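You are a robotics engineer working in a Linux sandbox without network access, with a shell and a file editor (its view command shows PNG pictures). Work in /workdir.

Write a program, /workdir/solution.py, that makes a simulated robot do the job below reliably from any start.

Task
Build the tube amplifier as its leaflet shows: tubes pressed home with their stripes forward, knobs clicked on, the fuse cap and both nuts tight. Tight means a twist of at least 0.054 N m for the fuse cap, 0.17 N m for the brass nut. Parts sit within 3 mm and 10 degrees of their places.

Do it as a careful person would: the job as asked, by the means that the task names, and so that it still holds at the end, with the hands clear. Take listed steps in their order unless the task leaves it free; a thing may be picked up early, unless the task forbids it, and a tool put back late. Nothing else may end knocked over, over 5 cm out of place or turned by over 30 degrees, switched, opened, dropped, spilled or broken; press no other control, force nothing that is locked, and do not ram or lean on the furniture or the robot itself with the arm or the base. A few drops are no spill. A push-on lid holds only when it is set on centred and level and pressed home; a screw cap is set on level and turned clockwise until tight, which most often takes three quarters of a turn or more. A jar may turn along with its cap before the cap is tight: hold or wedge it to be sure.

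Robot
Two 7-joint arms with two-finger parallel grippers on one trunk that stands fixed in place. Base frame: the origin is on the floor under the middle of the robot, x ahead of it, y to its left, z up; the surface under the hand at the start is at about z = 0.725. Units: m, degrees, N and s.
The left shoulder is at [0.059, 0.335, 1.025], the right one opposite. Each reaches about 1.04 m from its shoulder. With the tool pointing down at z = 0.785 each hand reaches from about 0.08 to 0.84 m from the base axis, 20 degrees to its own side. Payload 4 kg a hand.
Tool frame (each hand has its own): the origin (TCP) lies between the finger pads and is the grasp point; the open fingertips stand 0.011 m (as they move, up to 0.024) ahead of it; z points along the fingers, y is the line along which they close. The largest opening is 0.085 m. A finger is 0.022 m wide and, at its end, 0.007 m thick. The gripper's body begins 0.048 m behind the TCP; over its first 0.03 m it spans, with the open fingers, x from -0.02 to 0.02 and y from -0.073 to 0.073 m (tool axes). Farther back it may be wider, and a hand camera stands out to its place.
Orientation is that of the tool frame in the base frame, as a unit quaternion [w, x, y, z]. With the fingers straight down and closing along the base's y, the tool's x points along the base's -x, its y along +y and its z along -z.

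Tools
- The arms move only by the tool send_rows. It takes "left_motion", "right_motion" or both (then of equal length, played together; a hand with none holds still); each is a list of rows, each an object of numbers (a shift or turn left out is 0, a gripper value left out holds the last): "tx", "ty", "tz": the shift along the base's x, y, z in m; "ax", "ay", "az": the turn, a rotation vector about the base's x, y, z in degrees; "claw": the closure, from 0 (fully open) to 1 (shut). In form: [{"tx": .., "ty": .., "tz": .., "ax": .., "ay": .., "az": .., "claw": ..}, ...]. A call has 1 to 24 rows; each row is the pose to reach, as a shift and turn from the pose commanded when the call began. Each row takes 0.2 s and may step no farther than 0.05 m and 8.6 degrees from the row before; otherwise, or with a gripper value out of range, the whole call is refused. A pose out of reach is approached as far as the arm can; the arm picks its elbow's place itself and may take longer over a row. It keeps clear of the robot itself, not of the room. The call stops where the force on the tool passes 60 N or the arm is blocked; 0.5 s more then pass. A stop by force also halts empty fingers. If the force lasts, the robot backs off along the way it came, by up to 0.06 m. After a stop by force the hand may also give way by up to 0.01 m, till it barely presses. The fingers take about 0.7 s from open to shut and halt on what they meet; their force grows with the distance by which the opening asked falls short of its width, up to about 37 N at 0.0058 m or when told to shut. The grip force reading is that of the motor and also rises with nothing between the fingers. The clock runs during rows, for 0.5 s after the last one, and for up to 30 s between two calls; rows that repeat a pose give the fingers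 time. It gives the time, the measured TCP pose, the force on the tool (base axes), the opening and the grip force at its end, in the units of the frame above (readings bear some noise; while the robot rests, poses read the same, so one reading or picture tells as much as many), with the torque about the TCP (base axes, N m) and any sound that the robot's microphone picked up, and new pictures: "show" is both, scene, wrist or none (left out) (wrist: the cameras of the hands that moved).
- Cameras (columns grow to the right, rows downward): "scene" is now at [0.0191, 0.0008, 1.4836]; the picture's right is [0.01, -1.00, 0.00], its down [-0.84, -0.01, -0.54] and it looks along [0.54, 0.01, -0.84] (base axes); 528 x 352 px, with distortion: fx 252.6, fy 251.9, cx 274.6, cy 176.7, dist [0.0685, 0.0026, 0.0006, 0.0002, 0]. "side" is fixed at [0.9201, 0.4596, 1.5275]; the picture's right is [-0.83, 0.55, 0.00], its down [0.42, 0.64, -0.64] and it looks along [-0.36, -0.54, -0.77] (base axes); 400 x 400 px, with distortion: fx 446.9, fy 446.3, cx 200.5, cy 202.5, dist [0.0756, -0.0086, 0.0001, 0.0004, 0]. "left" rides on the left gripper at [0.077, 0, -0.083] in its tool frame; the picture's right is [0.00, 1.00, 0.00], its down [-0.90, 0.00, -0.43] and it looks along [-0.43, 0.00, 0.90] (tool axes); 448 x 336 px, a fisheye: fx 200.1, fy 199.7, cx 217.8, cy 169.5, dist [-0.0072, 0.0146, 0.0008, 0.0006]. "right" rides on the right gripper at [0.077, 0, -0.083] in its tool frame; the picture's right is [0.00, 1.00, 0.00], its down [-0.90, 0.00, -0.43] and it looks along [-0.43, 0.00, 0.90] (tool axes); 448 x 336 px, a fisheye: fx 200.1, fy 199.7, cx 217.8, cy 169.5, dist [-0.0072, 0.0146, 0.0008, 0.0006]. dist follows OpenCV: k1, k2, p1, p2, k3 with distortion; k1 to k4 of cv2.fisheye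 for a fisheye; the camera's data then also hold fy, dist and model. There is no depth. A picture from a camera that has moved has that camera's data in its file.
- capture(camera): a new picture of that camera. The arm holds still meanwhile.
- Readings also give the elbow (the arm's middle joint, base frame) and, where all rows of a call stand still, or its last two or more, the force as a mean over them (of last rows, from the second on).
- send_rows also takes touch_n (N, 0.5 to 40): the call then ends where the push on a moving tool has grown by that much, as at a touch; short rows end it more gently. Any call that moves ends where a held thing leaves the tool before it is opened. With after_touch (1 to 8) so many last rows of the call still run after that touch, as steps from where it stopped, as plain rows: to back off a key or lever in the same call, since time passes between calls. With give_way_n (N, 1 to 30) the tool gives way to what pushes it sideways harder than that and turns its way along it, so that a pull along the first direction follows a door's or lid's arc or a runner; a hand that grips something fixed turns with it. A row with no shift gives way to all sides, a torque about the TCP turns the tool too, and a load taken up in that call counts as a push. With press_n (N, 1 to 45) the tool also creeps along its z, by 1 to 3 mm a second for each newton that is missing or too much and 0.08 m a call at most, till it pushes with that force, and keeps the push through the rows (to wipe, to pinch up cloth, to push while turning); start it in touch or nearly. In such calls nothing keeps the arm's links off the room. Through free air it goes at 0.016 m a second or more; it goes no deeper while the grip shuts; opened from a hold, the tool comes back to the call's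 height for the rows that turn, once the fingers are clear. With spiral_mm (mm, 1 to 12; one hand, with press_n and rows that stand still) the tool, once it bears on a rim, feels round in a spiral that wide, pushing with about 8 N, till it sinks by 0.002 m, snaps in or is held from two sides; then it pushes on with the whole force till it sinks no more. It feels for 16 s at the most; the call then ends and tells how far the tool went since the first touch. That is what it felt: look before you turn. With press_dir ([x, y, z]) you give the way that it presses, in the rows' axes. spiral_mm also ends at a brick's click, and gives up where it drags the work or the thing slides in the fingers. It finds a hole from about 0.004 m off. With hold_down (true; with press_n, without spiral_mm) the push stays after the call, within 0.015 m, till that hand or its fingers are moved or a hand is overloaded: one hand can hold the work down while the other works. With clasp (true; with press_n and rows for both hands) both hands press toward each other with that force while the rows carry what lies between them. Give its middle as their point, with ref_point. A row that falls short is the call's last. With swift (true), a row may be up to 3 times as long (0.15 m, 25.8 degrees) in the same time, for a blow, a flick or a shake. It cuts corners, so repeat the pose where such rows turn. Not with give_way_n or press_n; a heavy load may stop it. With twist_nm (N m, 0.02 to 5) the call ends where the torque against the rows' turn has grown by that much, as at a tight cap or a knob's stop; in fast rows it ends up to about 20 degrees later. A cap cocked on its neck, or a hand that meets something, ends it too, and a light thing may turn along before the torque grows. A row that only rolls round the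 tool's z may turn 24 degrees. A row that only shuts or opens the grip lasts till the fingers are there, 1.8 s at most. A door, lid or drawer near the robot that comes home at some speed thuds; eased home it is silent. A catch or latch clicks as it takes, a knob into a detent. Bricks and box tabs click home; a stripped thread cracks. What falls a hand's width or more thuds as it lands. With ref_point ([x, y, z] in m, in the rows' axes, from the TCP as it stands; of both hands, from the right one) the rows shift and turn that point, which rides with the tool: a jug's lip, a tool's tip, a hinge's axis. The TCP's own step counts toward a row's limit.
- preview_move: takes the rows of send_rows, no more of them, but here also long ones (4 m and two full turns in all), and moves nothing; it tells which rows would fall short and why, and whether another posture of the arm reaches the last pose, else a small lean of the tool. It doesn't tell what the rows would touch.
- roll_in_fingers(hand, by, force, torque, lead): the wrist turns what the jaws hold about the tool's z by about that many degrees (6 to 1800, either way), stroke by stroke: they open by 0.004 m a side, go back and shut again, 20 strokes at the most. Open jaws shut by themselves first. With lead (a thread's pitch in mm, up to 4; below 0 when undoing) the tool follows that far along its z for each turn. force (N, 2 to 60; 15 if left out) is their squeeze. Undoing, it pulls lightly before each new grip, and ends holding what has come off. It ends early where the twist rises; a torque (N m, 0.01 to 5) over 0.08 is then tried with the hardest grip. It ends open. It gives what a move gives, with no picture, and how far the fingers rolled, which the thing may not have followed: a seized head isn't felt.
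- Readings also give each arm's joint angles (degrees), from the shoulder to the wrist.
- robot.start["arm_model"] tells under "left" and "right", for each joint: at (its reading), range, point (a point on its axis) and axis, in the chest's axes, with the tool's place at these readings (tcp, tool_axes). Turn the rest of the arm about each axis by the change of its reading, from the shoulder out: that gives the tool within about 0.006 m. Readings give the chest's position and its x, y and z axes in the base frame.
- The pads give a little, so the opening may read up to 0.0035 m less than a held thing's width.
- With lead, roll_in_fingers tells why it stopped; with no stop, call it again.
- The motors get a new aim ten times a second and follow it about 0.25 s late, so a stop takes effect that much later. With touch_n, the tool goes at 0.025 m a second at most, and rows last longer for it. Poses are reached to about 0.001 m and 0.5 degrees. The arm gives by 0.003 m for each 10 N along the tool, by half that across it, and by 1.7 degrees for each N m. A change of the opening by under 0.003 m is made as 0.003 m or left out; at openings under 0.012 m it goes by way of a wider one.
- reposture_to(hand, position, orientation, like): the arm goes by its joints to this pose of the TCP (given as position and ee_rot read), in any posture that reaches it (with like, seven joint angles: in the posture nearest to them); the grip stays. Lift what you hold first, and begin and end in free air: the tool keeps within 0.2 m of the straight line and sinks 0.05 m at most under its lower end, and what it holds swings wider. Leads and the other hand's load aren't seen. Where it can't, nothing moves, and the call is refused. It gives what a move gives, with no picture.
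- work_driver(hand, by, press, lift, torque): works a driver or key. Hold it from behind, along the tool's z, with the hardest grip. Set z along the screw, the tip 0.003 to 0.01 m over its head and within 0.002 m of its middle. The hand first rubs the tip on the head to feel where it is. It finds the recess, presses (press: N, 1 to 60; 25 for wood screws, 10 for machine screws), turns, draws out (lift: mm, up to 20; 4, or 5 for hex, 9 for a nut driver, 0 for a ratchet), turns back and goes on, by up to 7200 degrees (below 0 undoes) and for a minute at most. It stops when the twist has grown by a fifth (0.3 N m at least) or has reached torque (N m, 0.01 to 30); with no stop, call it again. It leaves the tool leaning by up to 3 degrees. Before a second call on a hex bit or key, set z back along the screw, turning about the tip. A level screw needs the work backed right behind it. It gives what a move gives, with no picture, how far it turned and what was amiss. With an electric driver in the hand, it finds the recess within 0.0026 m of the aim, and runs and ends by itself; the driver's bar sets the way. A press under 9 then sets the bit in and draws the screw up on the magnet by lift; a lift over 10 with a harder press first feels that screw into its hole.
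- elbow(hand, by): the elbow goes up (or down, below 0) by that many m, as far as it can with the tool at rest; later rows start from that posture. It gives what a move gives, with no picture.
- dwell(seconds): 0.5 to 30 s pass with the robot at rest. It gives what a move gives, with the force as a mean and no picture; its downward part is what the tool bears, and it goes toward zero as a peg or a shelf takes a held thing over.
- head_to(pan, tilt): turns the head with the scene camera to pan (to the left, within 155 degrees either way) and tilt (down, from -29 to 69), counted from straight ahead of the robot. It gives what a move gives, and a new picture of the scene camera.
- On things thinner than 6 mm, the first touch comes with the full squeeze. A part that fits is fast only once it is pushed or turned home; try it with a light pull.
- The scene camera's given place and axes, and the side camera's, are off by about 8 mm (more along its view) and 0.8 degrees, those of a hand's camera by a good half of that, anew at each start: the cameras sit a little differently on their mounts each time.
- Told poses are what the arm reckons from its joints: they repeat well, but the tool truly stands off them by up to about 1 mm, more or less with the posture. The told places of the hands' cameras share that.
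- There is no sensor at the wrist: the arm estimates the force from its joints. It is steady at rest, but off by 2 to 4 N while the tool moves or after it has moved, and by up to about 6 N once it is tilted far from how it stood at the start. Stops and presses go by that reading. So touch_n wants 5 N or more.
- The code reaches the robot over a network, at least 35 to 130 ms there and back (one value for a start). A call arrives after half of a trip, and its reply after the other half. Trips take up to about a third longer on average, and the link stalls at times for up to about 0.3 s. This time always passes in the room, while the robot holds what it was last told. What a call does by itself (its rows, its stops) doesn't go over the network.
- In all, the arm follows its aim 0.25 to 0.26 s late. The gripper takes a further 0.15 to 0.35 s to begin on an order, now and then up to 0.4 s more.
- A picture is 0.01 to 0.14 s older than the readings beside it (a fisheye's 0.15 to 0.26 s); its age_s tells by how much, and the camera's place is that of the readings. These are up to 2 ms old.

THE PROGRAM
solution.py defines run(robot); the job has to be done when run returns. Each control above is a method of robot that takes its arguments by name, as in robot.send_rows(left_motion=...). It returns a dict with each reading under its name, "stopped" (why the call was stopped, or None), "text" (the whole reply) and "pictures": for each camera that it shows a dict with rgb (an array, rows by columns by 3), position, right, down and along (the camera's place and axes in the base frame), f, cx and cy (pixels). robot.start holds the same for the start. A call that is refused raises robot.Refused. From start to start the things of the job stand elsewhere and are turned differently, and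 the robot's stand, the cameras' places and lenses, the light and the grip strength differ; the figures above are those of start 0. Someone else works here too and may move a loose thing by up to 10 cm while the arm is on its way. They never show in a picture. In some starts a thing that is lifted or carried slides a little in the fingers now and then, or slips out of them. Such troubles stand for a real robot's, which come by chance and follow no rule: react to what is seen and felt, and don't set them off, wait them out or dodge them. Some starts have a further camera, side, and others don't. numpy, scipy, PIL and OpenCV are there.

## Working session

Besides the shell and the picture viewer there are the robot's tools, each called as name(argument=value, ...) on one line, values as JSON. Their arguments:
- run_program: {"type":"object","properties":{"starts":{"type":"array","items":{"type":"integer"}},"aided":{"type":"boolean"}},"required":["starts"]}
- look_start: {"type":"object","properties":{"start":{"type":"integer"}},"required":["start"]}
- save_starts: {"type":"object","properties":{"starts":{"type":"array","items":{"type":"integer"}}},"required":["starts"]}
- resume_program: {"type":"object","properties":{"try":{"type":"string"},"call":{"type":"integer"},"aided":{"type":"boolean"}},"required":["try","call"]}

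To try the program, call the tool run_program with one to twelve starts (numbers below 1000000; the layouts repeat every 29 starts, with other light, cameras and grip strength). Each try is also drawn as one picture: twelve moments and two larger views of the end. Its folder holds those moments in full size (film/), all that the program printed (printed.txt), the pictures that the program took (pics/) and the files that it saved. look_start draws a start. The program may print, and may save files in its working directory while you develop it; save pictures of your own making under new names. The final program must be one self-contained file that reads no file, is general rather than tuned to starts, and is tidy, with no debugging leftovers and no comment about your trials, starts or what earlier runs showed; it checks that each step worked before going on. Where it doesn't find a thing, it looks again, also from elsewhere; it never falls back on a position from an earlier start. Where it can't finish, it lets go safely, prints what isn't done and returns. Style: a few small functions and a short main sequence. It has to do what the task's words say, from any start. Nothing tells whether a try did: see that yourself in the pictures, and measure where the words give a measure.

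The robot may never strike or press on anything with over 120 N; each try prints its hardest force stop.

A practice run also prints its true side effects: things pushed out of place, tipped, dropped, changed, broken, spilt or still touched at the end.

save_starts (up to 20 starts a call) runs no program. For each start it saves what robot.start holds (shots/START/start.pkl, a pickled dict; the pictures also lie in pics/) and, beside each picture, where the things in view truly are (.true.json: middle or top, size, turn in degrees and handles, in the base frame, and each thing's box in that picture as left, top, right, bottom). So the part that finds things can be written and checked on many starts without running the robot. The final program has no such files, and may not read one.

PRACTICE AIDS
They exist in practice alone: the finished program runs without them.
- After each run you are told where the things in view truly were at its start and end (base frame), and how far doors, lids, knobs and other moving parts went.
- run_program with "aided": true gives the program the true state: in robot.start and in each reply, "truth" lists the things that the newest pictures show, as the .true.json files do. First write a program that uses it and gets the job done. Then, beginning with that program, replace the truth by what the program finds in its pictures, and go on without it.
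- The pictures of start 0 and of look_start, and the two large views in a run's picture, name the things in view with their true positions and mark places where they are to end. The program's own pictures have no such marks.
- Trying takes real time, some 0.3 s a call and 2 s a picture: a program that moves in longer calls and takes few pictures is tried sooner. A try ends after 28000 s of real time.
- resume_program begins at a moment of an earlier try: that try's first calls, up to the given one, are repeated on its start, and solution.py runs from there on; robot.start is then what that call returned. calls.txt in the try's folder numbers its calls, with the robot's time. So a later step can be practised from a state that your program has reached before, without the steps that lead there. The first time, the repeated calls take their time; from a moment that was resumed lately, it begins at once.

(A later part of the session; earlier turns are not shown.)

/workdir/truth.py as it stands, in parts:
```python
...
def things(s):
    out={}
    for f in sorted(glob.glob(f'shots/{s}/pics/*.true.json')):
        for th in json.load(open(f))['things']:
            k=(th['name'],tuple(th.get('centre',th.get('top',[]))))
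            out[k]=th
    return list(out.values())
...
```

```bash
cd /workdir; cat src/f_parts.py; cat src/x_mech.py
```

```text
# Colours as log red/green, log blue/green and log green against the top plate's colour: mean, then spread.
TONES = {
    'mat': [(-0.46, -0.11, -0.9, 0.08, 0.05, 0.45), (-0.17, -0.17, -0.7, 0.12, 0.05, 0.35)],
    'wood': [(0.12, -0.21, -0.3, 0.04, 0.06, 0.3), (0.19, -0.36, -1.0, 0.05, 0.09, 0.4)],
    'plain': [(0.0, 0.0, 0.0, 0.04, 0.05, 0.25)],
    'cloth': [(0.52, -0.4, -1.2, 0.1, 0.14, 0.5)],
    'black': [(-0.01, 0.05, -1.3, 0.09, 0.08, 0.4), (0.0, -0.12, -2.3, 0.2, 0.15, 0.35)],
    'steel': [(-0.02, 0.07, -0.35, 0.05, 0.07, 0.55)],
    'brass': [(0.2, -0.95, -0.5, 0.08, 0.25, 0.5), (0.05, -1.3, -1.5, 0.25, 0.3, 0.4)],
    'orange': [(0.52, -0.52, -0.7, 0.08, 0.12, 0.4)],
    'red': [(0.78, -0.03, -1.3, 0.17, 0.1, 0.55)],
    'brown': [(0.42, -0.12, -1.5, 0.13, 0.14, 0.45)],
}
RIVALS = {'black': ('mat', 'wood', 'plain', 'cloth', 'red', 'brown'), 'steel': ('mat', 'wood', 'plain', 'cloth'),
          'brass': ('mat', 'wood', 'cloth'), 'orange': ('wood', 'brass', 'brown', 'red', 'black'),
          'red': ('wood', 'cloth', 'brown', 'black'), 'brown': ('wood', 'cloth', 'red', 'black', 'mat')}
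MATERIALS = list(RIVALS)


def evidence(view, white, hidden):
    """For each material a map from -1 (something else) to 1, one above the other; 0 where the picture is hidden."""
    smooth = cv2.GaussianBlur(view.rgb, (0, 0), 0.7) + 4
    red, green, blue = np.log(smooth / (white + 4).astype(np.float32)).transpose(2, 0, 1)
    features, grain = (red - green, blue - green, green), (1.5 / smooth[..., 1]) ** 2
    density = {}
    for name, tones in TONES.items():
        density[name] = 0
        for tone in tones:
            variances = [spread ** 2 + grain for spread in tone[3:]]
            distance = sum((f - mean) ** 2 / v for f, mean, v in zip(features, tone, variances))
            density[name] += (1 + distance / 12) ** -7.5 / np.sqrt(np.prod(variances, 0))
    maps = [2 * density[name] / (density[name] + sum(density[other] for other in rivals) + 3) - 1
            for name, rivals in RIVALS.items()]
    return np.vstack([cv2.GaussianBlur(m * ~hidden, (0, 0), 1.0) for m in maps]).astype(np.float32)


def edge_map(view, hidden):
    """The edges of a picture, as vectors of length up to 1 whose angle is twice that of the edge's normal."""
    logs = np.log(cv2.GaussianBlur(view.rgb, (0, 0), 0.7) + 14)
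    slope = cv2.Scharr(logs, -1, 1, 0) / 32 + 1j * cv2.Scharr(logs, -1, 0, 1) / 32
    doubled = (slope ** 2).mean(2) + 2 * ((slope - slope.mean(2, keepdims=True)) ** 2).mean(2)
    strength = np.sqrt(np.abs(doubled)).astype(np.float32)
    doubled *= ~hidden / (strength + 1e-6) / (cv2.dilate(strength, np.ones((5, 5))) + 0.03)
    return doubled.astype(np.complex64)


def turned_surface(profile, step):
    """Rows (point, normal times area) of a profile of pairs (radius, height) that is turned about z."""
    rows = []
    for (r0, z0), (r1, z1) in zip(profile, profile[1:]):
        count = max(round(np.hypot(r1 - r0, z1 - z0) / step), 1)
        for share in (np.arange(count) + 0.5) / count:
            radius, z = r0 + share * (r1 - r0), z0 + share * (z1 - z0)
            around = max(round(2 * np.pi * radius / step), 4)
            area = 2 * np.pi * radius / around / count
            rows += [np.r_[radius * out + z * UP, (out * (z1 - z0) - UP * (r1 - r0)) * area]
                     for out in map(heading, (np.arange(around) + share) * 360 / around)]
    return np.array(rows)


def turned_lines(profile, creases=True):
    """Rows (point, direction times length, the normals on both sides, whether it shows off the outline too)."""
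    rows, spans = [], list(zip(profile, profile[1:]))
    for angle in range(0, 360, 15):
        out, normals = heading(angle), []
        for (r0, z0), (r1, z1) in spans:
            normals.append(out * (z1 - z0) - UP * (r1 - r0))
            sides = [heading(angle + half) * (z1 - z0) - UP * (r1 - r0) for half in (-7.5, 7.5)]
            count, run = int(np.ceil(abs(z1 - z0) / 5)), out * (r1 - r0) + UP * (z1 - z0)
            rows += [np.r_[out * r0 + UP * z0 + run * (i + 0.5) / count, run / count, *sides, 0] for i in range(count)]
        rows += [np.r_[out * r + UP * z, cross(UP, out) * r * np.radians(15), before, after, creases]
                 for (r, z), before, after in zip(profile[1:], normals, normals[1:])]
    return np.array(rows)


def drum(radius, low, high):
    return [(0, low), (radius, low), (radius, high), (0, high)]


def body(material, radius, low, high, step, weight=1.0):
    """Patches (surface, material, weight) that ask for a material in a cylinder, and for none of it just outside."""
    return [(turned_surface(drum(radius, low, high), step), material, 1.5 * weight),
            (turned_surface(drum(radius + 4, low - 4, high + 4), 1.3 * step), material, -0.5 * weight)]


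def circle(radius, z):
    """The line of a circle on an end face."""
    return turned_lines([(radius + 1, z), (radius, z), (radius - 1, z)][::1 if z > 0 else -1])


def box_model(size, step):
    """The surface and the lines of a box."""
    surface, lines = [], []
    for axis in range(3):
        u, v, w = np.roll(np.diag(size), -axis, 0)
        along, across = ((np.arange(n) + 0.5) / n - 0.5 for n in np.ceil(np.linalg.norm([u, v], axis=1) / step))
        surface += [np.r_[a * u + b * v + side * w / 2, side * cross(u, v) / len(along) / len(across)]
                    for a in along for b in across for side in (-1, 1)]
        lines += [np.r_[a * u + i * v / 2 + j * w / 2, u / len(along), i * v, j * w, 1]
                  for a in along for i in (-1, 1) for j in (-1, 1)]
    return np.array(surface), np.array(lines)


class Kind:
    """A kind of part: its size and how it looks (in mm). Its frame lies in its middle, with z up as it is built in."""

    def __init__(self, name, count, size, patches, lines, mirror=False):
        self.name, self.count, self.size, self.mirror = name, count, np.array(size) / 1000, mirror
        self.round = size[0] == size[1]
        self.width, self.height = self.size[1:]
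        self.surface = np.vstack([surface for surface, _, _ in patches]).astype(np.float32)
        self.material = np.concatenate([[MATERIALS.index(m)] * len(s) for s, m, _ in patches])
        self.weight = np.concatenate([[w] * len(s) for s, _, w in patches]).astype(np.float32)
        self.lines = np.vstack(lines).astype(np.float32)


def tube_kind(name, width, height, base, glass):
    foot, top = -height / 2, height / 2
    patches = (body(base, 15.7, foot + 13, foot + 31, 6) + body('black', 7, foot + 1, foot + 13, 6, 0.5)
               + body('black', 6.8, foot + 38, top - 14, 6) + body('black', 11.5, top - 12, top - 2, 6, 0.7))
    lines = [turned_lines(drum(15.7, foot + 13, foot + 31)), turned_lines([(r, foot + z) for r, z in glass], False)]
    return Kind(name, 2, (width, width, height), patches, lines)


COVER = Kind('cover', 1, (74, 42, 40), [(box_model([74, 42, 40], 7)[0], 'red', 1.5), (box_model([84, 52, 50], 9)[0], 'red', -0.5)],
             [box_model([74, 42, 40], 4)[1]])
FUSE = Kind('fuse', 1, (6, 6, 32), body('steel', 3, 10, 16, 2) + body('steel', 3, -16, -10, 2),
            [turned_lines(drum(3, 10, 16)), turned_lines(drum(3, -16, -10))])
CAP = Kind('fuse cap', 1, (20, 20, 20), body('black', 9.8, -10, 10, 4)
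           + [(turned_surface([(7, 10), (0, 10)], 3), material, weight) for material, weight in (('black', -1), ('orange', 1))],
           [turned_lines(drum(9.8, -10, 10)), circle(6.5, 10)])
SMALL_TUBE = tube_kind('small tube', 32, 77, 'brown', [(14, 33), (14, 66), (11, 73), (5, 76.5), (0, 77)])
LARGE_TUBE = tube_kind('large tube', 38, 98, 'black', [(14, 33), (19, 58), (13, 88), (10, 94), (5, 97.5), (0, 98)])
SPACER = Kind('spacer', 2, (15, 15, 34), body('steel', 7.5, -17, 17, 3.5),
              [turned_lines(drum(7.5, -17, 17)), circle(3, 17), circle(3, -17)], mirror=True)
NUT = Kind('nut', 2, (22, 22, 12), body('brass', 11, -6, 6, 4), [turned_lines(drum(11, -6, 6)), circle(2.8, 6), circle(2.8, -6)])
KNOB = Kind('knob', 3, (24, 24, 17), body('black', 11.8, -8.5, 8.5, 4), [turned_lines(drum(11.8, -8.5, 8.5))])


class Part:
    """A part and its pose. area and share tell how well the pictures bore it out."""

    def __init__(self, kind, at, axes, area=0.0, share=0.0, sharp=0.0):
        self.kind, self.at, self.axes, self.area, self.share, self.sharp = kind, at, axes, area, share, sharp

    @property
    def tilt(self):
        return angle_between(self.axes[:, 2], UP)

    def solid(self):
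        return Solid(self.at, self.axes, self.kind.size / 2, self.kind.round)


def colour_match(kind, places, frames, views):
    """For each pose, how much area (mm², mean of the views) has the part's colours, and what share of its area that is."""
    places, frames, normals = places.astype(np.float32), frames.astype(np.float32), kind.surface[:, 3:]
    points = places[:, None] + kind.surface[:, :3] / 1000 @ frames.transpose(0, 2, 1)
    area = whole = 0
    for view in views:
        towards = unit(view.pose()[0] - places).astype(np.float32)
        facing = np.einsum('nij,ni->nj', frames, towards) @ normals.T
        weights = np.maximum(facing, 0) * kind.weight
        if kind.mirror:
            skyward = 2 * facing * (frames[:, 2] @ normals.T) / (normals ** 2).sum(1) - towards[:, 2:]
            weights *= np.clip(0.5 + skyward, 0, 1)
        uv, rows = view.project(points), len(view.rgb)
        row = np.clip(uv[..., 1], 0, rows - 1) + (rows * kind.material).astype(np.float32)
        area = area + (weights * cv2.remap(view.evidence, uv[..., 0], row, cv2.INTER_LINEAR)).sum(1)
        whole = whole + np.abs(weights).sum(1)
    return area / len(views), area / (whole + 1e-9)


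def edge_match(kind, places, frames, views):
    """For each pose, what length (mm, mean of the views) of the part's lines shows as edges, and what share that is."""
    lines, length, whole = kind.lines, 0, 0
    for view in views:
        eye = np.einsum('nij,ni->nj', frames, view.pose()[0] - places).astype(np.float32) * 1000
        first, second = (eye @ n.T > (n * lines[:, :3]).sum(1) for n in (lines[:, 6:9], lines[:, 9:12]))
        pose, line = np.nonzero((first != second) | (first & (lines[:, 12] > 0)))
        ends = np.stack([lines[line, :3], lines[line, :3] + lines[line, 3:6] / 10], 1) / 1000
        uv = view.project((places[pose, None] + ends @ frames[pose].transpose(0, 2, 1)).astype(np.float32))
        run = (uv[:, 1] - uv[:, 0]) @ [1, 1j] * (10 / view.focal[0] * np.linalg.norm(eye, axis=1))[pose]
        seen = ndimage.map_coordinates(view.edges, uv[:, 0, ::-1].T, order=1)
        length = length + np.bincount(pose, -(seen * np.conj(run) ** 2).real / (np.abs(run) + 1e-6), len(places))
        whole = whole + np.bincount(pose, np.abs(run), len(places))
    return length / len(views), length / whole


def reach_down(kind, frames):
    """How far the part's lowest point lies below its middle."""
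    up = np.abs(frames[..., 2, :])
    return (np.hypot(up[..., 0], up[..., 1]) * kind.width + up[..., 2] * kind.height) / 2 if kind.round else up @ kind.size / 2


def evolve(score, places, frames, shift, twist, rounds, keep):
    """Improve the poses by random shifts and turns (spreads along the base's axes) that shrink from round to round."""
    random, scores = np.random.default_rng(0), score(places, frames)
    for step in 0.62 ** np.arange(rounds):
        best = np.argsort(-scores)[:keep]
        size = (len(best), 240 // keep, 3)
        steps = step * random.uniform(0.2, 1.3, size[:2] + (1,))
        places = places[best, None] + random.normal(size=size) * shift * steps * (np.arange(size[1]) > 0)[:, None]
        turns = random.normal(size=size) * np.radians(twist) * steps * (np.arange(size[1]) > 0)[:, None]
        frames = Rotation.from_rotvec(turns.reshape(-1, 3)).as_matrix().reshape(size + (3,)) @ frames[best, None]
        scores = score(places.reshape(-1, 3), frames.reshape(-1, 3, 3)).reshape(size[:2])
        pick = np.arange(len(best)), scores.argmax(1)
        places, frames, scores = places[pick], frames[pick], scores[pick]
    return places, frames


def rated(kind, at, axes, views):
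    poses = kind, at[None], axes[None], views
    return Part(kind, at, axes, colour_match(*poses)[0][0], colour_match(*poses)[1][0], edge_match(*poses)[1][0])


def polish(part, views, shift, twist, rounds=6):
    """The part at the nearby pose whose lines the views bear out best."""
    places, frames = evolve(lambda *poses: edge_match(part.kind, *poses, views)[0], part.at[None], part.axes[None], shift, twist, rounds, 1)
    return rated(part.kind, places[0], frames[0], views)


def search_part(kind, views, near, reach, floors):
    """The best pose of such a part, lying anyhow on one of the floors (heights) near a point."""
    random, count = np.random.default_rng(1), 1200
    tilts = random.choice([0, 0, 0, 90, 90, 90, 90, 180, 25, 45, 70, 110, 150], count)
    angles = np.c_[random.uniform(0, 360, count), tilts, random.choice([0, 90], count)]
    frames = Rotation.from_euler('ZYZ', angles, degrees=True).as_matrix()
    places = np.c_[near[:2] + random.normal(size=(count, 2)) * reach / 2, random.choice(floors, count) + reach_down(kind, frames)]

    def by_colour(places, frames):
        afloat = np.abs((places[:, 2] - reach_down(kind, frames))[:, None] - floors).min(1)
        askew = np.abs(frames[:, 2, 2]) * np.sqrt(1 - np.minimum(frames[:, 2, 2] ** 2, 1))
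        doubt = 0.2 * np.minimum(afloat / 0.005, 1) ** 2 + 0.1 * np.minimum(askew / 0.2, 1)
        return colour_match(kind, places, frames, views)[0] - doubt * kind.width * kind.height * 1e6

    def by_both(places, frames):
        return by_colour(places, frames) + EW * np.sqrt(kind.width * kind.height) * 1000 * edge_match(kind, places, frames, views)[0]

    places, frames = evolve(by_colour, places, frames, reach / 3, 14, 3, 16)
    places, frames = evolve(by_both, places, frames, 0.002, 7, 3, 16)
    places, frames = evolve(by_both, places, frames, 0.001, 4, 4, 3)
    best = by_both(places, frames).argmax()
    return rated(kind, places[best], frames[best], views)
EW=0.5


def hidden_by(view, balls):
    """Which pixels lie outside the lens's circle or behind the balls (x, y, z, radius)."""
    hidden = np.hypot(*(np.indices(view.rgb.shape[:2]) - view.centre[::-1, None, None])) > 212
    hidden, (at, axes) = hidden.astype(np.uint8), view.pose()
    for ball, pixel in zip(balls, view.project(balls[:, :3])):
        distance = np.linalg.norm(ball[:3] - at)
        if (ball[:3] - at) @ axes[:, 2] > max(0.3 * distance, ball[3]):
            cv2.circle(hidden, np.round(pixel).astype(int), int(view.focal[0] * np.arcsin(ball[3] / distance) + 2), 1, -1)
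    return hidden > 0
import time, pickle
np.set_printoptions(precision=4,suppress=True,linewidth=170)
LOOSE=np.array([0.05,0.05,0.1,0.03,0.03,0.01])
class Spy:
    def __init__(s,r): s.r=r; s.start=r.start; s.Refused=r.Refused; s.n=0
    def __getattr__(s,k):
        def f(**kw):
            s.n+=1; out=getattr(s.r,k)(**kw)
            if k=='elbow': print('  elbow',kw['hand'],out['t'],out[kw['hand']+'_joint angles'],out['stopped'])
            return out
        return f
class Cell:
    def __init__(s,robot):
        s.robot=Spy(robot); s.reply=robot.start; s.left=Arm(s,'left'); s.right=Arm(s,'right'); s.truth={}; s.fitted=[]
        s.note(robot.start)
        T=list(s.truth.values())
        pl=[t for t in T if t['name']=='guard plate'][0]; R=turn(UP,pl['yaw']+90)
        s.mat=(np.r_[pl['centre'][:2],0]-R@[0.095,0,0],R); s.wall=s.mat[0][1]-0.58
        t=[t for t in T if t['name']=='amplifier chassis'][0]; R=turn(UP,t['yaw']); s.chassis=(np.r_[t['centre'][:2],0.77]-R@[0,0.005,0],R)
    def note(s,r):
        for t in r.get('truth') or []:
            if 'size' in t: s.truth[(t['name'],round(t['centre'][0],2),round(t['centre'][1],2))]=t
    def solids(s,arm):
        out=[x.moved(s.mat) for x in ROOM+[MAT,RACK,box([-0.1,0.33,0.7],[0.2,0.6,0.80])]]
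        out+=[x.moved(s.chassis) for x in chassis_solids()+s.fitted]
        for t in s.truth.values():
            if not any(w in t['name'] for w in('mat','shirt','plate','leaflet','chassis')):
                out.append(post([*t['centre'][:2],0.725],max(t['size'])/2 if t['tilt'] else t['size'][0]/2,t['foot_top_z'][1]-0.725))
        return out
    def take(s,name,i=0,ok=lambda t:t['tilt']==0):
        ks=[k for k,t in s.truth.items() if t['name']==name and ok(t)]
        t=s.truth.pop(ks[i]); return np.r_[t['centre'][:2],t['foot_top_z'][0]],t
def calibrate(g):
    sg=[]; C=g.chassis[0]
    for a in (g.left,g.right):
        out=angle_about(UP,X,(C-a.shoulder)*[1,1,0])
        for az,sl,dist in ((-125,25,0.22),(-60,0,0.21),(0,-15,0.22),(60,0,0.21),(125,25,0.22)):
            v=look(a,C,dist,azimuth=out+az*a.side,slant=sl); y=angle_about(UP,X,g.chassis[1][:,0])
            sg.append((v,chassis_marks(v,search_chassis(v,C,0.03,np.arange(y-4,y+5,2),0.002),0.005)))
        park(a)
    for it in range(2):
        g.chassis,ok=fit_chassis(sg,g.chassis,LOOSE,[g.left.mount,g.right.mount])
        sg=[(v,chassis_marks(v,g.chassis,0.0025)) for v,_ in sg]
    print('chassis',g.chassis[0],np.degrees(rotvec(g.chassis[1])),ok.sum(),len(ok),g.left.mount,g.right.mount)
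def say(g,a,tag,foot=None):
    r=g.reply; p=g.chassis[1].T@(a.at+a.axes@foot-g.chassis[0])*1000 if foot is not None else a.at
    extra={k:v for k,v in r.items() if k not in('t','text','pictures','truth','stopped') and not k.startswith(('left','right','chest','head','stopped'))}
    print(f'[{g.robot.n}]',tag,np.round(p,1 if foot is not None else 4),'F',a.reading('contact_force'),'T',a.reading('torque'),'w',a.opening,a.reading('grip_force'),(r['stopped'] or '').replace('stopped in ','')[:70],extra or '')
def pick(g,a,foot,tips,width,az,tilt=0):
    R=down(az,tilt); at=foot+UP*tips-R[:,2]*tip_ahead(width)
    a.set_opening(min(width+0.016,0.085)); travel(a,at+UP*0.04,R); a.line(at,step=0.01)
    a.send([a.aim],claw=1.0); say(g,a,'gripped')
    hold=a.axes.T@(foot-a.at); hold[1]=0
    a.line(at+UP*0.04,step=0.02); say(g,a,'lifted'); a.picture()
    a.load=np.array([[*hold*[1,1,0.7],width/2+0.004]])
    return hold
def over(g,a,hold,target,az,tilt=0,high=0.03):
    R=down(az,tilt); at=g.chassis[0]+g.chassis[1]@target-R@hold
    travel(a,at+UP*high,R); a.line(at,step=0.01); say(g,a,'over',hold); a.picture(); return at
def lower(g,a,hold,depth,slack,n=6):
    goal=a.aim[0][2]-depth
    a.line(a.aim[0]-UP*depth,step=0.003,touch_n=n); say(g,a,'lowered',hold)
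    if a.at[2]>goal+slack and g.reply['stopped']:
        a.send([a.aim]*4,press_n=10,spiral_mm=3); say(g,a,'spiral',hold)
def press(g,a,hold,n,rows=8,**kw):
    a.send([a.aim]*rows,press_n=n,press_dir=[0,0,-1],**kw); say(g,a,f'pressed {n} {kw}',hold)
def leave(g,a,width,up=0.05):
    a.set_opening(width+0.008); a.load=np.zeros((0,4)); a.line(a.aim[0]+UP*up,step=0.015); print('   sync',(a.at-a.aim[0])*1000); a.aim=a.at,a.aim[1]; r=g.robot.capture(camera=a.name)
    print('   truth',[(t['name'],(g.chassis[1].T@(np.array(t['centre'])-g.chassis[0])*1000).round(1).tolist(),t['yaw'],t['tilt']) for t in r['truth'] if 'centre' in t and np.linalg.norm((np.array(t['centre'])-a.at)[:2])<0.02])
def screw(g,a,hold,width,az0,az1,n,twist,force):
    for i in range(n):
        a.play(a.path(a.aim,(a.aim[0],down(az1)),turn_step=10),twist_nm=twist,**force); say(g,a,'turned %.0f'%angle_about(UP,X,a.axes[:,0]),hold)
        if g.reply['stopped']: break
        a.set_opening(width+0.008); a.line(a.aim[0],down(az0)); a.send([a.aim],claw=1.0)
def run(robot):
    g=Cell(robot); L,R=g.left,g.right
    park(L); park(R); g.note(g.robot.head_to(pan=0,tilt=50)); g.chassis=(np.array([0.608,-0.0023,0.770]),turn(UP,-90))
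    foot,t=g.take('transformer cover'); h=pick(g,L,foot,0.026,0.042,t['yaw']-180)
    over(g,L,h,TRANSFORMER+UP*0.008,-90); lower(g,L,h,0.046,0.01); press(g,L,h,10); leave(g,L,0.042); park(L)
    g.fitted.append(box(TRANSFORMER-[0.037,0.021,0.036],TRANSFORMER+[0.037,0.021,0.004]))
    foot=g.mat[0]+g.mat[1]@[0.105,-0.24,0.735]; foot=g.take('fuse')[0] if any(k[0]=='fuse' for k in g.truth) else foot
    h=pick(g,R,foot,0.024,0.006,0); over(g,R,h,FUSE_HOLDER+UP*0.005,0); lower(g,R,h,0.026,0.015); leave(g,R,0.012)
    foot,t=g.take('fuse cap'); h=pick(g,R,foot,0.006,0.020,0); over(g,R,h,FUSE_HOLDER+UP*0.016,80); lower(g,R,h,0.03,0.014); press(g,R,h,5)
    screw(g,R,h,0.02,80,-40,10,0.07,dict(press_n=3)); leave(g,R,0.02); park(R)
    for i in (3,0):
        foot,t=g.take('large tube'); h=pick(g,L,foot,0.062,0.038,-90)
        over(g,L,h,SOCKETS[i]+UP*0.006,-90) if i==0 else None
        if i==3: i=1; over(g,L,h,SOCKETS[i]+UP*0.006,-90)
        lower(g,L,h,0.022,0.014)
        for n in (8,14,20,26,32): press(g,L,h,n,5)
        leave(g,L,0.038); g.fitted.append(post(SOCKETS[i],0.019,0.087))
        break
    park(L)
    foot,t=g.take('spacer'); h=pick(g,R,foot,0.02,0.015,0); over(g,R,h,STUDS[1]+UP*0.006,90); lower(g,R,h,0.06,0.01); leave(g,R,0.015)
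    foot,t=g.take('brass nut'); h=pick(g,R,foot,0.002,0.022,0); over(g,R,h,STUDS[1]+UP*0.006,90); lower(g,R,h,0.02,0.02); press(g,R,h,5)
    screw(g,R,h,0.022,90,-30,14,0.22,dict(press_n=3)); leave(g,R,0.022)
    foot,t=g.take('amplifier knob'); h=pick(g,R,foot,0.004,0.024,0); over(g,R,h,SHAFTS[2]+UP*0.024,0); lower(g,R,h,0.024,0.012)
    for n in (8,14,20,26): press(g,R,h,n,5)
    leave(g,R,0.024); park(R); print(g.reply['t'])
```

```bash
cd /workdir; cat cal.py dev.py m12.py m13.py truth.py mont.py fake.py src/x_collect.py; ls runs; ls shots/0 shots/0/pics
```

```text
exec(open('dev.py').read())
import time,os
RUNS={int(f.split('start')[1].split('/')[0]):f for f in sorted(glob.glob('runs/00[89]_start*/shots.pkl'))}
def load(s): return pickle.load(open(RUNS[s],'rb'))
def ba(sg,pose,mounts,sp=0.0004,sr=0.0012,zprior=None):
    n=len(sg); names=list(mounts)
    def posed(x): return pose[0]+x[3:6], rotmat(x[:3])@pose[1]
    def one(x,i):
        v,m,h=sg[i]; at,axes=posed(x); k=6+6*names.index(h)
        return np.sum((v.project(at+m[:,:3]@axes.T,x[k:k+6]+x[18+6*i:24+6*i])-m[:,3:5])*m[:,5:],1)
    scale=np.r_[[0.05,0.05,0.1,0.03,0.03,0.01],np.tile([0.01]*3+[0.004]*3,2),np.tile([sr]*3+[sp]*3,n)]
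    x=np.r_[np.zeros(6),mounts['left'],mounts['right'],np.zeros(6*n)]
    for tol in (5,2,1,0.5,0.4,0.4):
        H=np.diag((0.3/scale)**2); gr=-H@x
        for i in range(n):
            k=6+6*names.index(sg[i][2]); idx=np.r_[0:6,k:k+6,18+6*i:24+6*i]; r=one(x,i)
            J=np.zeros((len(r),18))
            for c in range(12):
                y=x.copy(); y[idx[c]]+=1e-6; J[:,c]=(one(y,i)-r)/1e-6
            J[:,12:]=J[:,6:12]; w=1/(1+(r/tol)**2)
            H[np.ix_(idx,idx)]+=(J.T*w)@J; gr[idx]-=(J.T*w)@r
        x=x+np.linalg.solve(H,gr)
    for j,h in enumerate(names): mounts[h][:]=x[6+6*j:12+6*j]
    return posed(x),x[18:].reshape(-1,6),[one(x,i) for i in range(n)],np.sqrt(np.diag(np.linalg.inv(H)))[:18]*0.3
def calib(s):
    d=load(s); mounts=dict(left=np.zeros(6),right=np.zeros(6))
    T=[t for t in d['truth'] if t['name']=='amplifier chassis'][0]; R=turn(UP,T['yaw']); pose=(np.r_[T['centre'][:2],0.771]-R@[0,0.0055,0],R)
    V=[(View(x['pic'],mounts[x['hand']]),x['hand']) for x in d['shots'] if x['tag']=='calib']
    sg=[(v,chassis_marks(v,search_chassis(v,pose[0],0.03,T['yaw']+np.arange(-4,5,2),0.002),0.005),h) for v,h in V]
    for it in range(3):
        pose,off,res,sd=ba(sg,pose,mounts)
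        if it<2: sg=[(v,chassis_marks(v,pose,0.0025),h) for v,h in V]
    return dict(pose=pose,mounts=mounts,off=off,res=res,sd=sd,marks=[m for _,m,_ in sg],T=T)
if __name__=='__main__':
    out={}
    for s in RUNS:
        t=time.time(); c=out[s]=calib(s); p,R=c['pose']; T=c['T']; r=np.concatenate(c['res'])
        print(s,'d',((p+R@[0,0.0055,0.007]-T['centre'])*1000).round(1),'yaw %.1f'%wrap(angle_about(UP,X,R[:,0])-T['yaw']),'tilt %.1f'%angle_between(R[:,2],UP),T['tilt'],'ok %d/%d rms %.2f'%((abs(r)<1).sum(),len(r),r[abs(r)<1].std()),'off',np.degrees(c['off'][:,:3].std()).round(2),(c['off'][:,3:].std()*1000).round(2),*[np.r_[np.degrees(m[:3]),m[3:]*1000].round(1) for m in c['mounts'].values()],round(time.time()-t))
    print(np.degrees(c['sd'][[0,1,2,6,7,8]]),c['sd'][[3,4,5,9,10,11]]*1000)
    pickle.dump(out,open('cal.pkl','wb'))
import glob,pickle,sys
for f in sorted(glob.glob('/workdir/src/[a-w]_*.py')): exec(compile(open(f).read(),f,'exec'))
from mont import mont
np.set_printoptions(precision=4,suppress=True,linewidth=170)
exec(open('cal.py').read().split("if __name__")[0])
C=pickle.load(open('cal.pkl','rb'))
def views(s):
    d=load(s); c=C[s]; at,R=c['pose']; white={}
    for h in('left','right'):
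        P=at+np.array([[x,y,0] for x in (-.11,-.09,.09,.11) for y in(-.06,-.03,.03)])@R.T
        cols=np.concatenate([View(x['pic'],c['mounts'][h]).sample(P[None])[0] for x in d['shots'] if x['tag']=='calib' and x['hand']==h])
        white[h]=np.median(cols[cols.max(1)<250],0)
    out=[]
    for x in d['shots']:
        if x['hand']=='scene': continue
        v=View(x['pic'],c['mounts'][x['hand']]); v.tag=x['tag']; v.white=white[x['hand']]; v.hand=x['hand']; v.target=np.array(x['target']); v.tool=x['pose']; out.append(v)
    return out,d['truth'],c
if __name__=='__main__':
    ims=[]
    for s,i in ((8,6),(8,-1),(13,5),(13,-2),(16,6)):
        V,T,c=views(s); v=[v for v in V if v.tag=='survey'][i%6] if i<0 else V[i]
        t=time.time(); E=evidence(v,v.white,np.zeros((336,448),bool)).reshape(-1,336,448)*127+127; print(time.time()-t)
        ims+=[v.rgb[:250],np.dstack([E[2],E[1],E[0]])[:250],np.dstack([E[4],E[3],E[5]])[:250]]
    mont(ims,3,'v/a.png',1.1)
exec(open('m12.py').read().split("if __name__=='__main__':\n    ims")[0])
KIND={'transformer cover':COVER,'fuse cap':CAP,'small tube':SMALL_TUBE,'large tube':LARGE_TUBE,'spacer':SPACER,'brass nut':NUT,'amplifier knob':KNOB}
def prep(v):
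    b=hand_balls(0.085); b[:,:3]=v.tool[0]+b[:,:3]@v.tool[1].T; v.hidden=hidden_by(v,b); v.evidence=evidence(v,v.white,v.hidden); v.edges=edge_map(v,v.hidden)
def sees(v,p,d=0.26):
    u=v.project(p).astype(int); return v.shows(p) and np.linalg.norm(v.pose()[0]-p)<d and not v.hidden[max(u[1]-10,0):u[1]+10,max(u[0]-10,0):u[0]+10].any()
def draw(v,p,h=40):
    sc=3; u=v.project(p.at).round().astype(int); im=cv2.getRectSubPix(v.rgb,(2*h+1,2*h+1),tuple(map(float,u))); im=cv2.resize(np.clip(im*200/v.white.max(),0,255),None,fx=sc,fy=sc,interpolation=cv2.INTER_CUBIC).clip(0,255).astype(np.uint8)
    k=p.kind; rings=[(k.width/2,-k.height/2),(k.width/2,k.height/2)] if 'tube' not in k.name else [(.0157,.013-k.height/2),(.0157,.031-k.height/2),(.0115,k.height/2-.007)]
    for j,(r,z) in enumerate(rings):
        P=np.array([r*heading(a)+z*UP for a in range(0,360,20)]) if k.round else np.array([[x*.037,y*.021,z] for x,y in((1,1),(1,-1),(-1,-1),(-1,1))])
        cv2.polylines(im,[((v.project(p.at+P@p.axes.T)-u+h+0.5)*sc*16-8).astype(np.int32)],True,(0,255,255) if j==len(rings)-1 else (255,0,255),1,cv2.LINE_AA,4)
    return cv2.resize(im,(150,150),interpolation=cv2.INTER_AREA)
if __name__=='__main__':
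  F={}; bad=[]; lab=[]; st={}; t0=time.time()
  for s in C:
    V,T,c=views(s); [prep(v) for v in V]; rng=np.random.default_rng(s)
    for t in T:
        k=KIND.get(t['name']); p=np.array(t['centre'])
        if not k: continue
        U=sorted([v for v in V if sees(v,p)],key=lambda v:np.linalg.norm(v.target-p))[:3]
        if len(U)<2 or sum(t2['name']==t['name'] for t2 in T)>k.count: continue
        f=search_part(k,U,p+rng.normal(size=3)*0.003,0.008+k.height/8,[.725,.735]) if t['tilt'] or 'search' in sys.argv else Part(k,p,turn(UP,t['yaw'])); f=polish(f,U,0.0007,2,5)
        e=(f.at-p)*1000; dt=f.tilt-t['tilt']
        if k in(SPACER,NUT,KNOB,COVER): dt=min(f.tilt,180-f.tilt)-min(t['tilt'],180-t['tilt'])
        st.setdefault(k.name,[]).append(np.r_[e,dt,f.share,f.sharp]); F[s,tuple(p)]=(k.name,f.at,f.axes,t,[V.index(u) for u in U])
        if np.abs(e).max()>2.5 or abs(dt)>9:
            print(s,k.name,t['tilt'],e.round(1),round(dt),round(f.share,2),round(f.sharp,2),end=' | '); bad+=[draw(u,f,20+int(k.height*400)) for u in U[:2]]; lab+=[f'{s} {t["tilt"]}']*2
  print('\n',time.time()-t0)
  for k,a in st.items(): a=np.array(a); print('%-11s'%k,len(a),'med',np.median(a,0).round(2),'mad',(1.48*np.median(abs(a-np.median(a,0)),0)).round(2),'minshare',a[:,4].min().round(2))
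  pickle.dump(F,open('fits.pkl','wb'))
  if bad: mont(bad[:40],10,'v/a.png',1,lab)
import json,glob
def things(s):
    out={}
    for f in sorted(glob.glob(f'shots/{s}/pics/*.true.json')):
        for th in json.load(open(f))['things']:
            k=(th['name'],tuple(th.get('centre',th.get('top',[]))))
            out[k]=th
    return list(out.values())
if __name__=='__main__':
  for s in range(29):
    print(s)
    for th in sorted(things(s),key=lambda t:t['name']):
        if 'size' not in th: print('   ??',th); continue
        print('  %-18s'%th['name'],th['centre'],th['yaw'],th['tilt'],th['foot_top_z'], th['size'] if s==0 else '', {k:v for k,v in th.items() if k not in('name','centre','size','yaw','tilt','foot_top_z','box')} or '')
import cv2,numpy as np
def mont(ims,cols,out,scale=2,labels=None,bgr=False):
    o=[]
    for i,im in enumerate(ims):
        im=np.ascontiguousarray(im if bgr or im.ndim==2 else im[...,::-1])
        if im.ndim==2: im=cv2.cvtColor(im.astype(np.uint8),cv2.COLOR_GRAY2BGR)
        im=cv2.resize(im.astype(np.uint8),None,fx=scale,fy=scale,interpolation=cv2.INTER_CUBIC)
        cv2.putText(im,str(labels[i] if labels is not None else i),(3,14),0,0.5,(0,255,255),1); o.append(im)
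    h=max(i.shape[0] for i in o); w=max(i.shape[1] for i in o)
    o=[np.pad(i,((0,h-i.shape[0]),(0,w-i.shape[1]),(0,0))) for i in o]
    while len(o)%cols: o.append(o[0]*0)
    cv2.imwrite(out,np.vstack([np.hstack(o[i:i+cols]) for i in range(0,len(o),cols)]))
class Kinematics:
    def __init__(self, model, chest):
        self.at = np.radians(model['at'])
        self.low, self.high = np.radians(model['range']).T
        self.points = np.array(model['point']) + chest
        self.axes = unit(model['axis'])
        self.tcp = np.array(model['tcp']) + chest
        self.tool = frame(np.array(model['tool_axes'][2]),np.array(model['tool_axes'][0]))
    def forward(self, q):
        R, t, points, axes = np.eye(3), np.zeros(3), [], []
        for point, axis, angle in zip(self.points, self.axes, q - self.at):
            points.append(R @ point + t)
            axes.append(R @ axis)
            R = R @ rotmat(axis * angle)
            t = points[-1] - R @ point
        return R @ self.tcp + t, R @ self.tool, np.array(points), np.array(axes)
    def follow(self, q, p, R, steps=12,W=np.ones(7)):
        for _ in range(steps):
            at, axes_now, points, axes = self.forward(q)
            error = np.r_[p - at, 0.3 * cv2.Rodrigues(R @ axes_now.T)[0].ravel()]
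            if np.abs(error).max() < 3e-4: break
            J = np.r_[np.cross(axes, at - points).T, 0.3 * axes.T]
            step = W*(J.T @ np.linalg.solve((J*W) @ J.T + 2e-4 * np.eye(6), error))
            q = q + step * min(1.0, 0.3 / np.abs(step).max())
        return q, np.abs(error).max()
class Fake:
    def __init__(s,start):
        s.start=pickle.load(open(f'shots/{start}/start.pkl','rb')); s.r=dict(s.start)
        s.K={h:Kinematics(s.start['arm_model'][h],np.array(s.start['chest position'])) for h in('left','right')}
        s.q={h:s.K[h].at.copy() for h in s.K}
    def send_rows(s,**kw):
        for h in s.K:
            if h+'_motion' in kw:
                p0,R0=s.K[h].forward(s.q[h])[:2]
                for r in kw[h+'_motion']:
                    s.q[h],e=s.K[h].follow(s.q[h],p0+[r['tx'],r['ty'],r['tz']],rotmat(np.radians([r['ax'],r['ay'],r['az']]))@R0)
                p,R,P,_=s.K[h].forward(s.q[h])
                s.r[h+'_position']=p; s.r[h+'_ee_rot']=np.roll(Rotation.from_matrix(R).as_quat(),1); s.r[h+'_joint angles']=np.degrees(s.q[h]); s.r[h+'_elbow']=P[3]
        return dict(s.r)
import time, pickle
np.set_printoptions(precision=4,suppress=True,linewidth=170)
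class Cell:
    def __init__(s,robot):
        s.robot=robot; s.reply=robot.start; s.left=Arm(s,'left'); s.right=Arm(s,'right'); s.truth={}
        s.note(robot.start)
        T=list(s.truth.values())
        pl=[t for t in T if t['name']=='guard plate'][0]; R=turn(UP,pl['yaw']+90)
        s.mat=(np.r_[pl['centre'][:2],0]-R@[0.095,0,0],R); s.wall=s.mat[0][1]-0.58
    def note(s,r):
        for t in r.get('truth') or []:
            if 'size' in t: s.truth[(t['name'],round(t['centre'][0],2),round(t['centre'][1],2))]=t
    def solids(s,arm):
        out=[x.moved(s.mat) for x in ROOM+[MAT,RACK,box([-0.1,0.33,0.7],[0.2,0.6,0.80])]]
        for t in s.truth.values():
            if t['name']=='amplifier chassis':
                R=turn(UP,t['yaw']); out+=[x.moved((np.r_[t['centre'][:2],0.772]-R@[0,0.005,0],R)) for x in chassis_solids()]
            elif 'mat' not in t['name'] and 'shirt' not in t['name'] and 'plate' not in t['name']:
                out.append(post([*t['centre'][:2],0.725],max(t['size'])/2 if t['tilt'] else t['size'][0]/2,t['foot_top_z'][1]-0.725))
        return out
def run(robot):
    g=Cell(robot); S=[]; T0=time.time()
    def snap(name,tag,**kw):
        r=robot.capture(camera=name); g.note(r); a=getattr(g,name,None)
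        S.append(dict(tag=tag,hand=name,pic=r['pictures'][name],pose=(a.at,a.axes) if a else None,**kw))
    def lk(a,tag,target,d,**kw):
        try: travel(a,*viewpoint(a,target,d,**kw))
        except (Trouble,robot.Refused) as e: print('TROUBLE',tag,e,g.reply['stopped']); return None
        snap(a.name,tag,target=target); return a.axes@CAMERA_ALONG
    park(g.left); park(g.right)
    r=robot.head_to(pan=0,tilt=50); g.note(r); S.append(dict(tag='scene',hand='scene',pic=r['pictures']['scene']))
    ch=[t for t in g.truth.values() if t['name']=='amplifier chassis'][0]; C=np.r_[ch['centre'][:2],0.77]
    for a in (g.left,g.right):
        d=C-a.shoulder; out=angle_about(UP,X,d*[1,1,0])
        for az,sl,dist in ((-125,25,0.22),(-60,0,0.21),(0,-15,0.22),(60,0,0.21),(125,25,0.22)):
            lk(a,'calib',C,dist,azimuth=out+az*a.side,slant=sl)
        M=g.mat[0]
        for (x,y),az in (((-0.13,0.2),110),((0.06,0.27),110),((-0.03,0.25),20)):
            t=M+[x,y*a.side,0.735]; lk(a,'survey',t,0.29,azimuth=angle_about(UP,X,(t-a.shoulder)*[1,1,0])+az*a.side,slant=5)
        T=[t for t in g.truth.values() if t['name'] not in('amplifier chassis',) and 'mat' not in t['name'] and 'shirt' not in t['name']]
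        mine=[t for t in T if (('tube' in t['name'] or 'cover' in t['name'])==(a is g.left))]
        if a is g.right and not any(t['name']=='fuse' for t in mine): mine.append(dict(name='fuse',centre=g.mat[0]+g.mat[1]@[0.105,-0.24,0.751]))
        done=[]
        for t in mine:
            c=np.array(t['centre'])
            if any(np.linalg.norm(c-e)<0.035 for e in done): continue
            done.append(c)
            dist=0.2 if a is g.left or 'plate' in t['name'] else 0.165
            u=lk(a,t['name'],c,dist,slant=10)
            if u is not None: lk(a,t['name'],c,dist,slant=25,unlike=[u])
        park(a)
    pickle.dump(dict(shots=S,truth=list(g.truth.values())),open('shots.pkl','wb'))
    print('pics',len(S),'t',g.reply['t'],'real',time.time()-T0,{k:v for k,v in g.reply.items() if 'so far' in k})
003_start3
004_start0
005_start0
006_start0
007_start0
008_start1
008_start2
009_start0
009_start10
009_start13
009_start16
009_start19
009_start20
009_start21
009_start23
009_start4
009_start5
009_start7
009_start8
010_start0
011_start0
012_start0
013_start0
014_start0
015_start0
016_start0
shots/0:
pics
start.pkl

shots/0/pics:
000_left.json
000_left.png
000_left.true.json
000_right.json
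000_right.png
000_right.true.json
000_scene.json
000_scene.png
000_scene.true.json
000_side.json
000_side.png
000_side.true.json
```

View /workdir/start0/pics/000_scene.png

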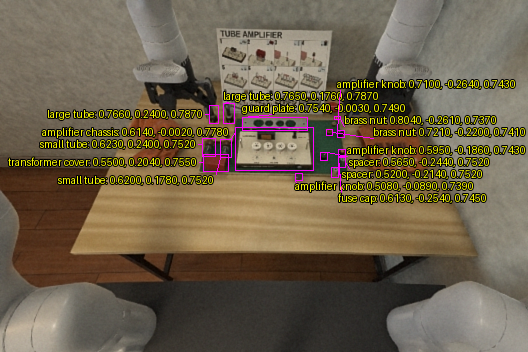

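```bash
cd /workdir; cat > m14.py <<'E'
from truth import things
import numpy as np
ab={'transformer cover':'C','fuse cap':'c','small tube':'s','large tube':'L','spacer':'p','brass nut':'n','amplifier knob':'k','amplifier chassis':'A','guard plate':'G','fuse':'f'}
for s in range(29):
    T=things(s); out=[]
    for n,a in ab.items():
        for t in T:
            if t['name']==n and 'size' in t:
                c=t['centre']
                if a in 'AG': out.append(f"{a}({c[0]:.2f},{c[1]:.2f}){t['yaw']:.0f}" + (f"/{t['tilt']:.0f}" if t['tilt'] else ''))
                elif a=='f': out.append('f'+(f"/{t['tilt']:.0f}" if t['tilt'] else ''))
                else: out.append(f"{a}{c[0]*100:.0f},{c[1]*100:.0f}"+(f"/{t['tilt']:.0f}" if t['tilt'] else ''))
    print(s,' '.join(out))
E
python m14.py
```

```text
0 C55,20 c61,-25 s62,24/95 s62,18/95 L77,24 L76,18 p56,-24 p52,-21 n72,-22 n80,-26/40 k60,-19 k51,-9/32 k71,-26 A(0.61,-0.00)-90 G(0.75,-0.00)-90 f
1 C60,29 c61,-11 s51,33/92 s68,23 L79,39/90 L76,23 p63,-18 p51,-3 n67,-14 n77,-15 k62,-23/35 k57,-21 k68,-24/93 A(0.61,0.05)-90 G(0.75,0.05)-90
2 C52,22 c64,-14 s42,22/92 s58,26/92 L71,24 L57,18/41 p69,-18 p59,-23 n58,-14 n61,-18 k56,-29/89 k53,-25 k45,-23/93 A(0.49,0.03)17/2 G(0.70,0.00)-90
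3 C46,17/15 c50,-22 s56,17/92 s59,10/92 L72,16 L72,10 p64,-14 p49,-27 n74,-24 n60,-29 k65,-22 k59,-20 k66,-28 A(0.46,-0.06)-172/3 G(0.71,-0.08)-89
4 C53,19/11 c51,-27/90 s64,14/92 s43,13/92 L75,27/86 L78,8 p54,-31 p61,-33 n60,-36 n54,-38 k73,-36 k67,-29 k66,-33 A(0.63,-0.10)-90 G(0.77,-0.10)-90
5 C50,20 c71,-23 s64,26/92 s56,12/92 L71,20 L71,13 p46,-14 p67,-34/90 n67,-23 n56,-33 k61,-22 k49,-36/180 k58,-27 A(0.56,-0.05)-90 G(0.70,-0.05)-90 f
6 C54,18 c75,-28 s67,32/83 s62,19/92 L76,24 L76,18 p70,-21 p81,-7 n59,-22 n59,-14 k64,-30/180 k50,-21 k66,-16 A(0.54,0.01)23/2 G(0.75,0.00)-90
7 C56,14 c57,-31 s57,27/92 s77,15/54 L32,22/86 L68,25/86 p76,-18 p46,-30 n74,-32/40 n68,-27 k56,-23 k50,-23 k66,-23 A(0.45,-0.03)-159/3 G(0.70,-0.05)-90
8 C49,14 c77,-27/88 s57,7/92 s68,25/92 L50,4/90 L54,28/90 p74,-33 p76,-18 n58,-23 n62,-28 k50,-26 k49,-34/93 k66,-28 A(0.50,-0.12)2/1 G(0.70,-0.05)-90
9 C49,12 c71,-20 s62,20 s48,31/92 L71,20 L71,14 p62,-28 p51,-27 n57,-31 n67,-28 k49,-21 k43,-31/180 k65,-32/36 A(0.48,-0.06)-160/2 G(0.70,-0.04)-89
10 C48,28 c74,-24/88 s63,35/92 s63,23 L56,26/90 L71,23 p59,-17 p70,-16 n46,-22/39 n76,-14/38 k55,-11 k53,-19 k46,-9/34 A(0.56,0.05)-90 G(0.70,0.05)-90 f
11 C49,21 c63,-5 s63,7/92 s62,17 L57,22/90 L71,17 p56,-26 p74,-19 n56,-33 n65,-28 k53,-19 k64,-21 k60,-20 A(0.52,-0.01)94 G(0.70,-0.01)-90 f
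12 C56,22 c60,-23 s65,31/92 s71,34/92 L84,25/90 L76,19 p73,-29/90 p75,-14 n60,-19 n77,-19 k67,-28 k54,-18 k71,-18 A(0.53,-0.01)35/3 G(0.76,0.01)-89
13 C49,24 c66,-25 s62,18 s53,34/92 L71,24 L71,18 p52,-23 p46,-26 n56,-17 n60,-28 k52,-17 k46,-20/28 k52,-28/30 A(0.56,0.00)-90 G(0.70,0.00)-90
14 C50,19/12 c64,-9 s57,27/92 s57,18/92 L76,26 L62,26/90 p78,-20 p72,-13 n69,1 n80,-28 k53,-23 k58,-9 k60,-24 A(0.51,0.03)2/3 G(0.75,0.02)-90
15 C52,23/16 c74,-20 s67,29/92 s56,16/92 L71,20 L71,13 p68,-34/90 p57,-29 n46,-0/27 n46,-31/33 k50,-24 k50,-29 k67,-26 A(0.56,-0.05)-90 G(0.70,-0.05)-90
16 C48,19/90 c74,-16 s50,26/79 s57,26/92 L74,33/86 L65,31/86 p70,-17 p68,-22 n72,-22 n64,-20 k55,-28 k54,-20 k58,-17 A(0.61,0.00)-90 G(0.75,0.00)-90
17 C44,5/19 c62,-32 s62,19/92 s63,8 L73,22/88 L71,8 p53,-34 p52,-29 n66,-28 n76,-36/32 k70,-26 k49,-34 k54,-38/32 A(0.45,-0.13)-175/3 G(0.70,-0.10)-90 f
18 C52,8 c68,-32 s67,14/92 s60,2/92 L76,10 L76,3 p58,-38 p81,-27 n65,-43/31 n73,-37 k56,-34 k50,-41 k80,-34 A(0.61,-0.15)-90 G(0.75,-0.15)-90 f
19 C52,17 c57,-34 s58,20/108 s60,11/92 L82,18/90 L74,10 p76,-34 p81,-26/90 n74,-28 n64,-30 k53,-29 k62,-36 k71,-24 A(0.50,-0.10)-29/3 G(0.74,-0.07)-89
20 C54,20 c72,-28/88 s72,32/92 s62,30/92 L85,25/86 L63,21/86 p68,-24 p75,-16 n76,-20 n62,-24 k50,-24 k69,-9 k55,-28/93 A(0.51,-0.01)-25/3 G(0.75,0.00)-90
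21 C54,29/15 c77,-28/87 s69,29/92 s68,18 L76,24 L82,17/86 p70,-29/90 p63,-29/90 n67,-21 n62,-13 k60,-20 k70,-12 k57,-14 A(0.54,0.01)13/2 G(0.75,0.00)-90
22 C53,22 c69,-25 s64,14 s41,14/92 L76,37/90 L72,14 p63,-30 p69,-28 n55,-29 n46,-33 k48,-22 k45,-16 k46,-6/31 A(0.57,-0.04)-91 G(0.71,-0.04)-91
23 C56,10 c66,-36 s63,15 s45,15/78 L71,15 L71,8 p60,-24 p77,-18/73 n65,2 n61,-38/30 k51,-25 k52,-31 k65,-31 A(0.48,-0.11)11/2 G(0.70,-0.10)-90
24 C47,16/15 c67,-33 s55,14/92 s58,9/92 L72,20/102 L71,8 p66,-38 p45,-34 n67,-29 n62,-34 k57,-34 k45,-12/29 k62,-29 A(0.56,-0.10)-91 G(0.70,-0.10)-91
25 C54,26 c72,-20 s57,33/92 s63,19/92 L76,24 L76,18 p66,-25 p61,-25 n51,-28 n81,-8/35 k51,-18 k65,-20 k73,-24 A(0.52,-0.02)-27/2 G(0.75,0.00)-90
26 C56,25 c75,-21/88 s52,33/92 s64,25 L72,31 L72,24 p59,-11 p57,-15 n60,-19 n68,-14 k48,-12 k53,-21/93 k46,-20/30 A(0.56,0.07)-93 G(0.70,0.07)-93
27 C53,22 c77,-28 s70,29/92 s63,22/92 L88,30/90 L76,18 p51,-18 p58,-25 n72,-18 n51,-25/33 k70,-23 k50,-0 k55,-16 A(0.61,0.00)-90 G(0.75,0.00)-90
28 C53,12 c51,-41 s57,4/92 s51,2/92 L78,8/101 L71,3 p67,-36 p46,-34 n62,-30 n62,-42/45 k45,-42 k59,-38 k75,-41 A(0.47,-0.14)-163/2 G(0.70,-0.15)-90 f
```

```bash
cd /workdir; cat > m15.py <<'E'
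from truth import things
import collections
print([ (t['name'][0],round(t['yaw'])) for s in range(29) for t in things(s) if 'tube' in t['name'] and t.get('tilt')==0])
for s in range(29):
    T=things(s); g=[t for t in T if t['name']=='guard plate'][0]['centre']; m=(g[0]-.095,g[1])
    print(s,[(t['name'][:9],round(t['centre'][0]-m[0],2),round(t['centre'][1]-m[1],2),[round(x*100) for x in t['size']]) for t in T if 'size' in t and not any(w in t['name'] for w in('tube','cover','fuse','spacer','nut','knob','chassis','plate','mat'))]) if s%3==0 else None
print([t for t in things(13) if 'size' not in t or 'chassis' in t['name'] or 'mat' in t['name'] or 'plate' in t['name']])
E
python m15.py; cat m10.py | head -20
```

```text
[('l', -90), ('l', -90), ('l', -90), ('s', -90), ('l', -90), ('l', -89), ('l', -89), ('l', -90), ('l', -90), ('l', -90), ('l', -90), ('l', -90), ('l', -89), ('l', -89), ('s', -89), ('l', -90), ('s', -90), ('l', -90), ('s', -90), ('l', -89), ('l', -90), ('l', -90), ('s', 13), ('l', -90), ('l', -90), ('l', -90), ('l', -90), ('s', -90), ('l', -90), ('l', -90), ('l', -89), ('l', -90), ('s', -90), ('l', -91), ('s', -91), ('l', -90), ('l', -90), ('s', -90), ('l', -91), ('l', -90), ('l', -90), ('l', -93), ('l', -93), ('s', -93), ('l', -90), ('l', -90)]
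0 []
3 []
6 [('folded or', -0.02, -0.44, [22, 24, 2])]
9 []
12 []
15 []
18 []
21 [('folded or', -0.02, -0.44, [22, 24, 2])]
24 []
27 []
[{'name': 'amplifier chassis', 'centre': [0.563, 0.002, 0.778], 'size': [0.274, 0.152, 0.086], 'yaw': -90.0, 'tilt': 0, 'foot_top_z': [0.735, 0.821], 'box': [137, 164, 245, 268]}, {'name': 'guard plate', 'centre': [0.703, 0.002, 0.749], 'size': [0.258, 0.056, 0.005], 'yaw': -90.0, 'tilt': 0, 'foot_top_z': [0.747, 0.752], 'box': [100, 174, 172, 241]}]
exec(open('cal.py').read().split("if __name__")[0])
C=pickle.load(open('cal.pkl','rb')); ims=[];lab=[]
for s in map(int,sys.argv[2].split(',')):
    d=load(s)
    for x in d['shots']:
        if any(w in x['tag'] for w in sys.argv[1].split(',')):
            v=View(x['pic'],C[s]['mounts'][x['hand']]); u,w=v.project(np.array(x['target'])).astype(int); h=int(sys.argv[3])
            ims.append(x['pic']['rgb'][w-h:w+h,u-h:u+h]); lab.append(f"{s}")
mont(ims,int(sys.argv[4]),'v/a.png',float(sys.argv[5]),lab)
```

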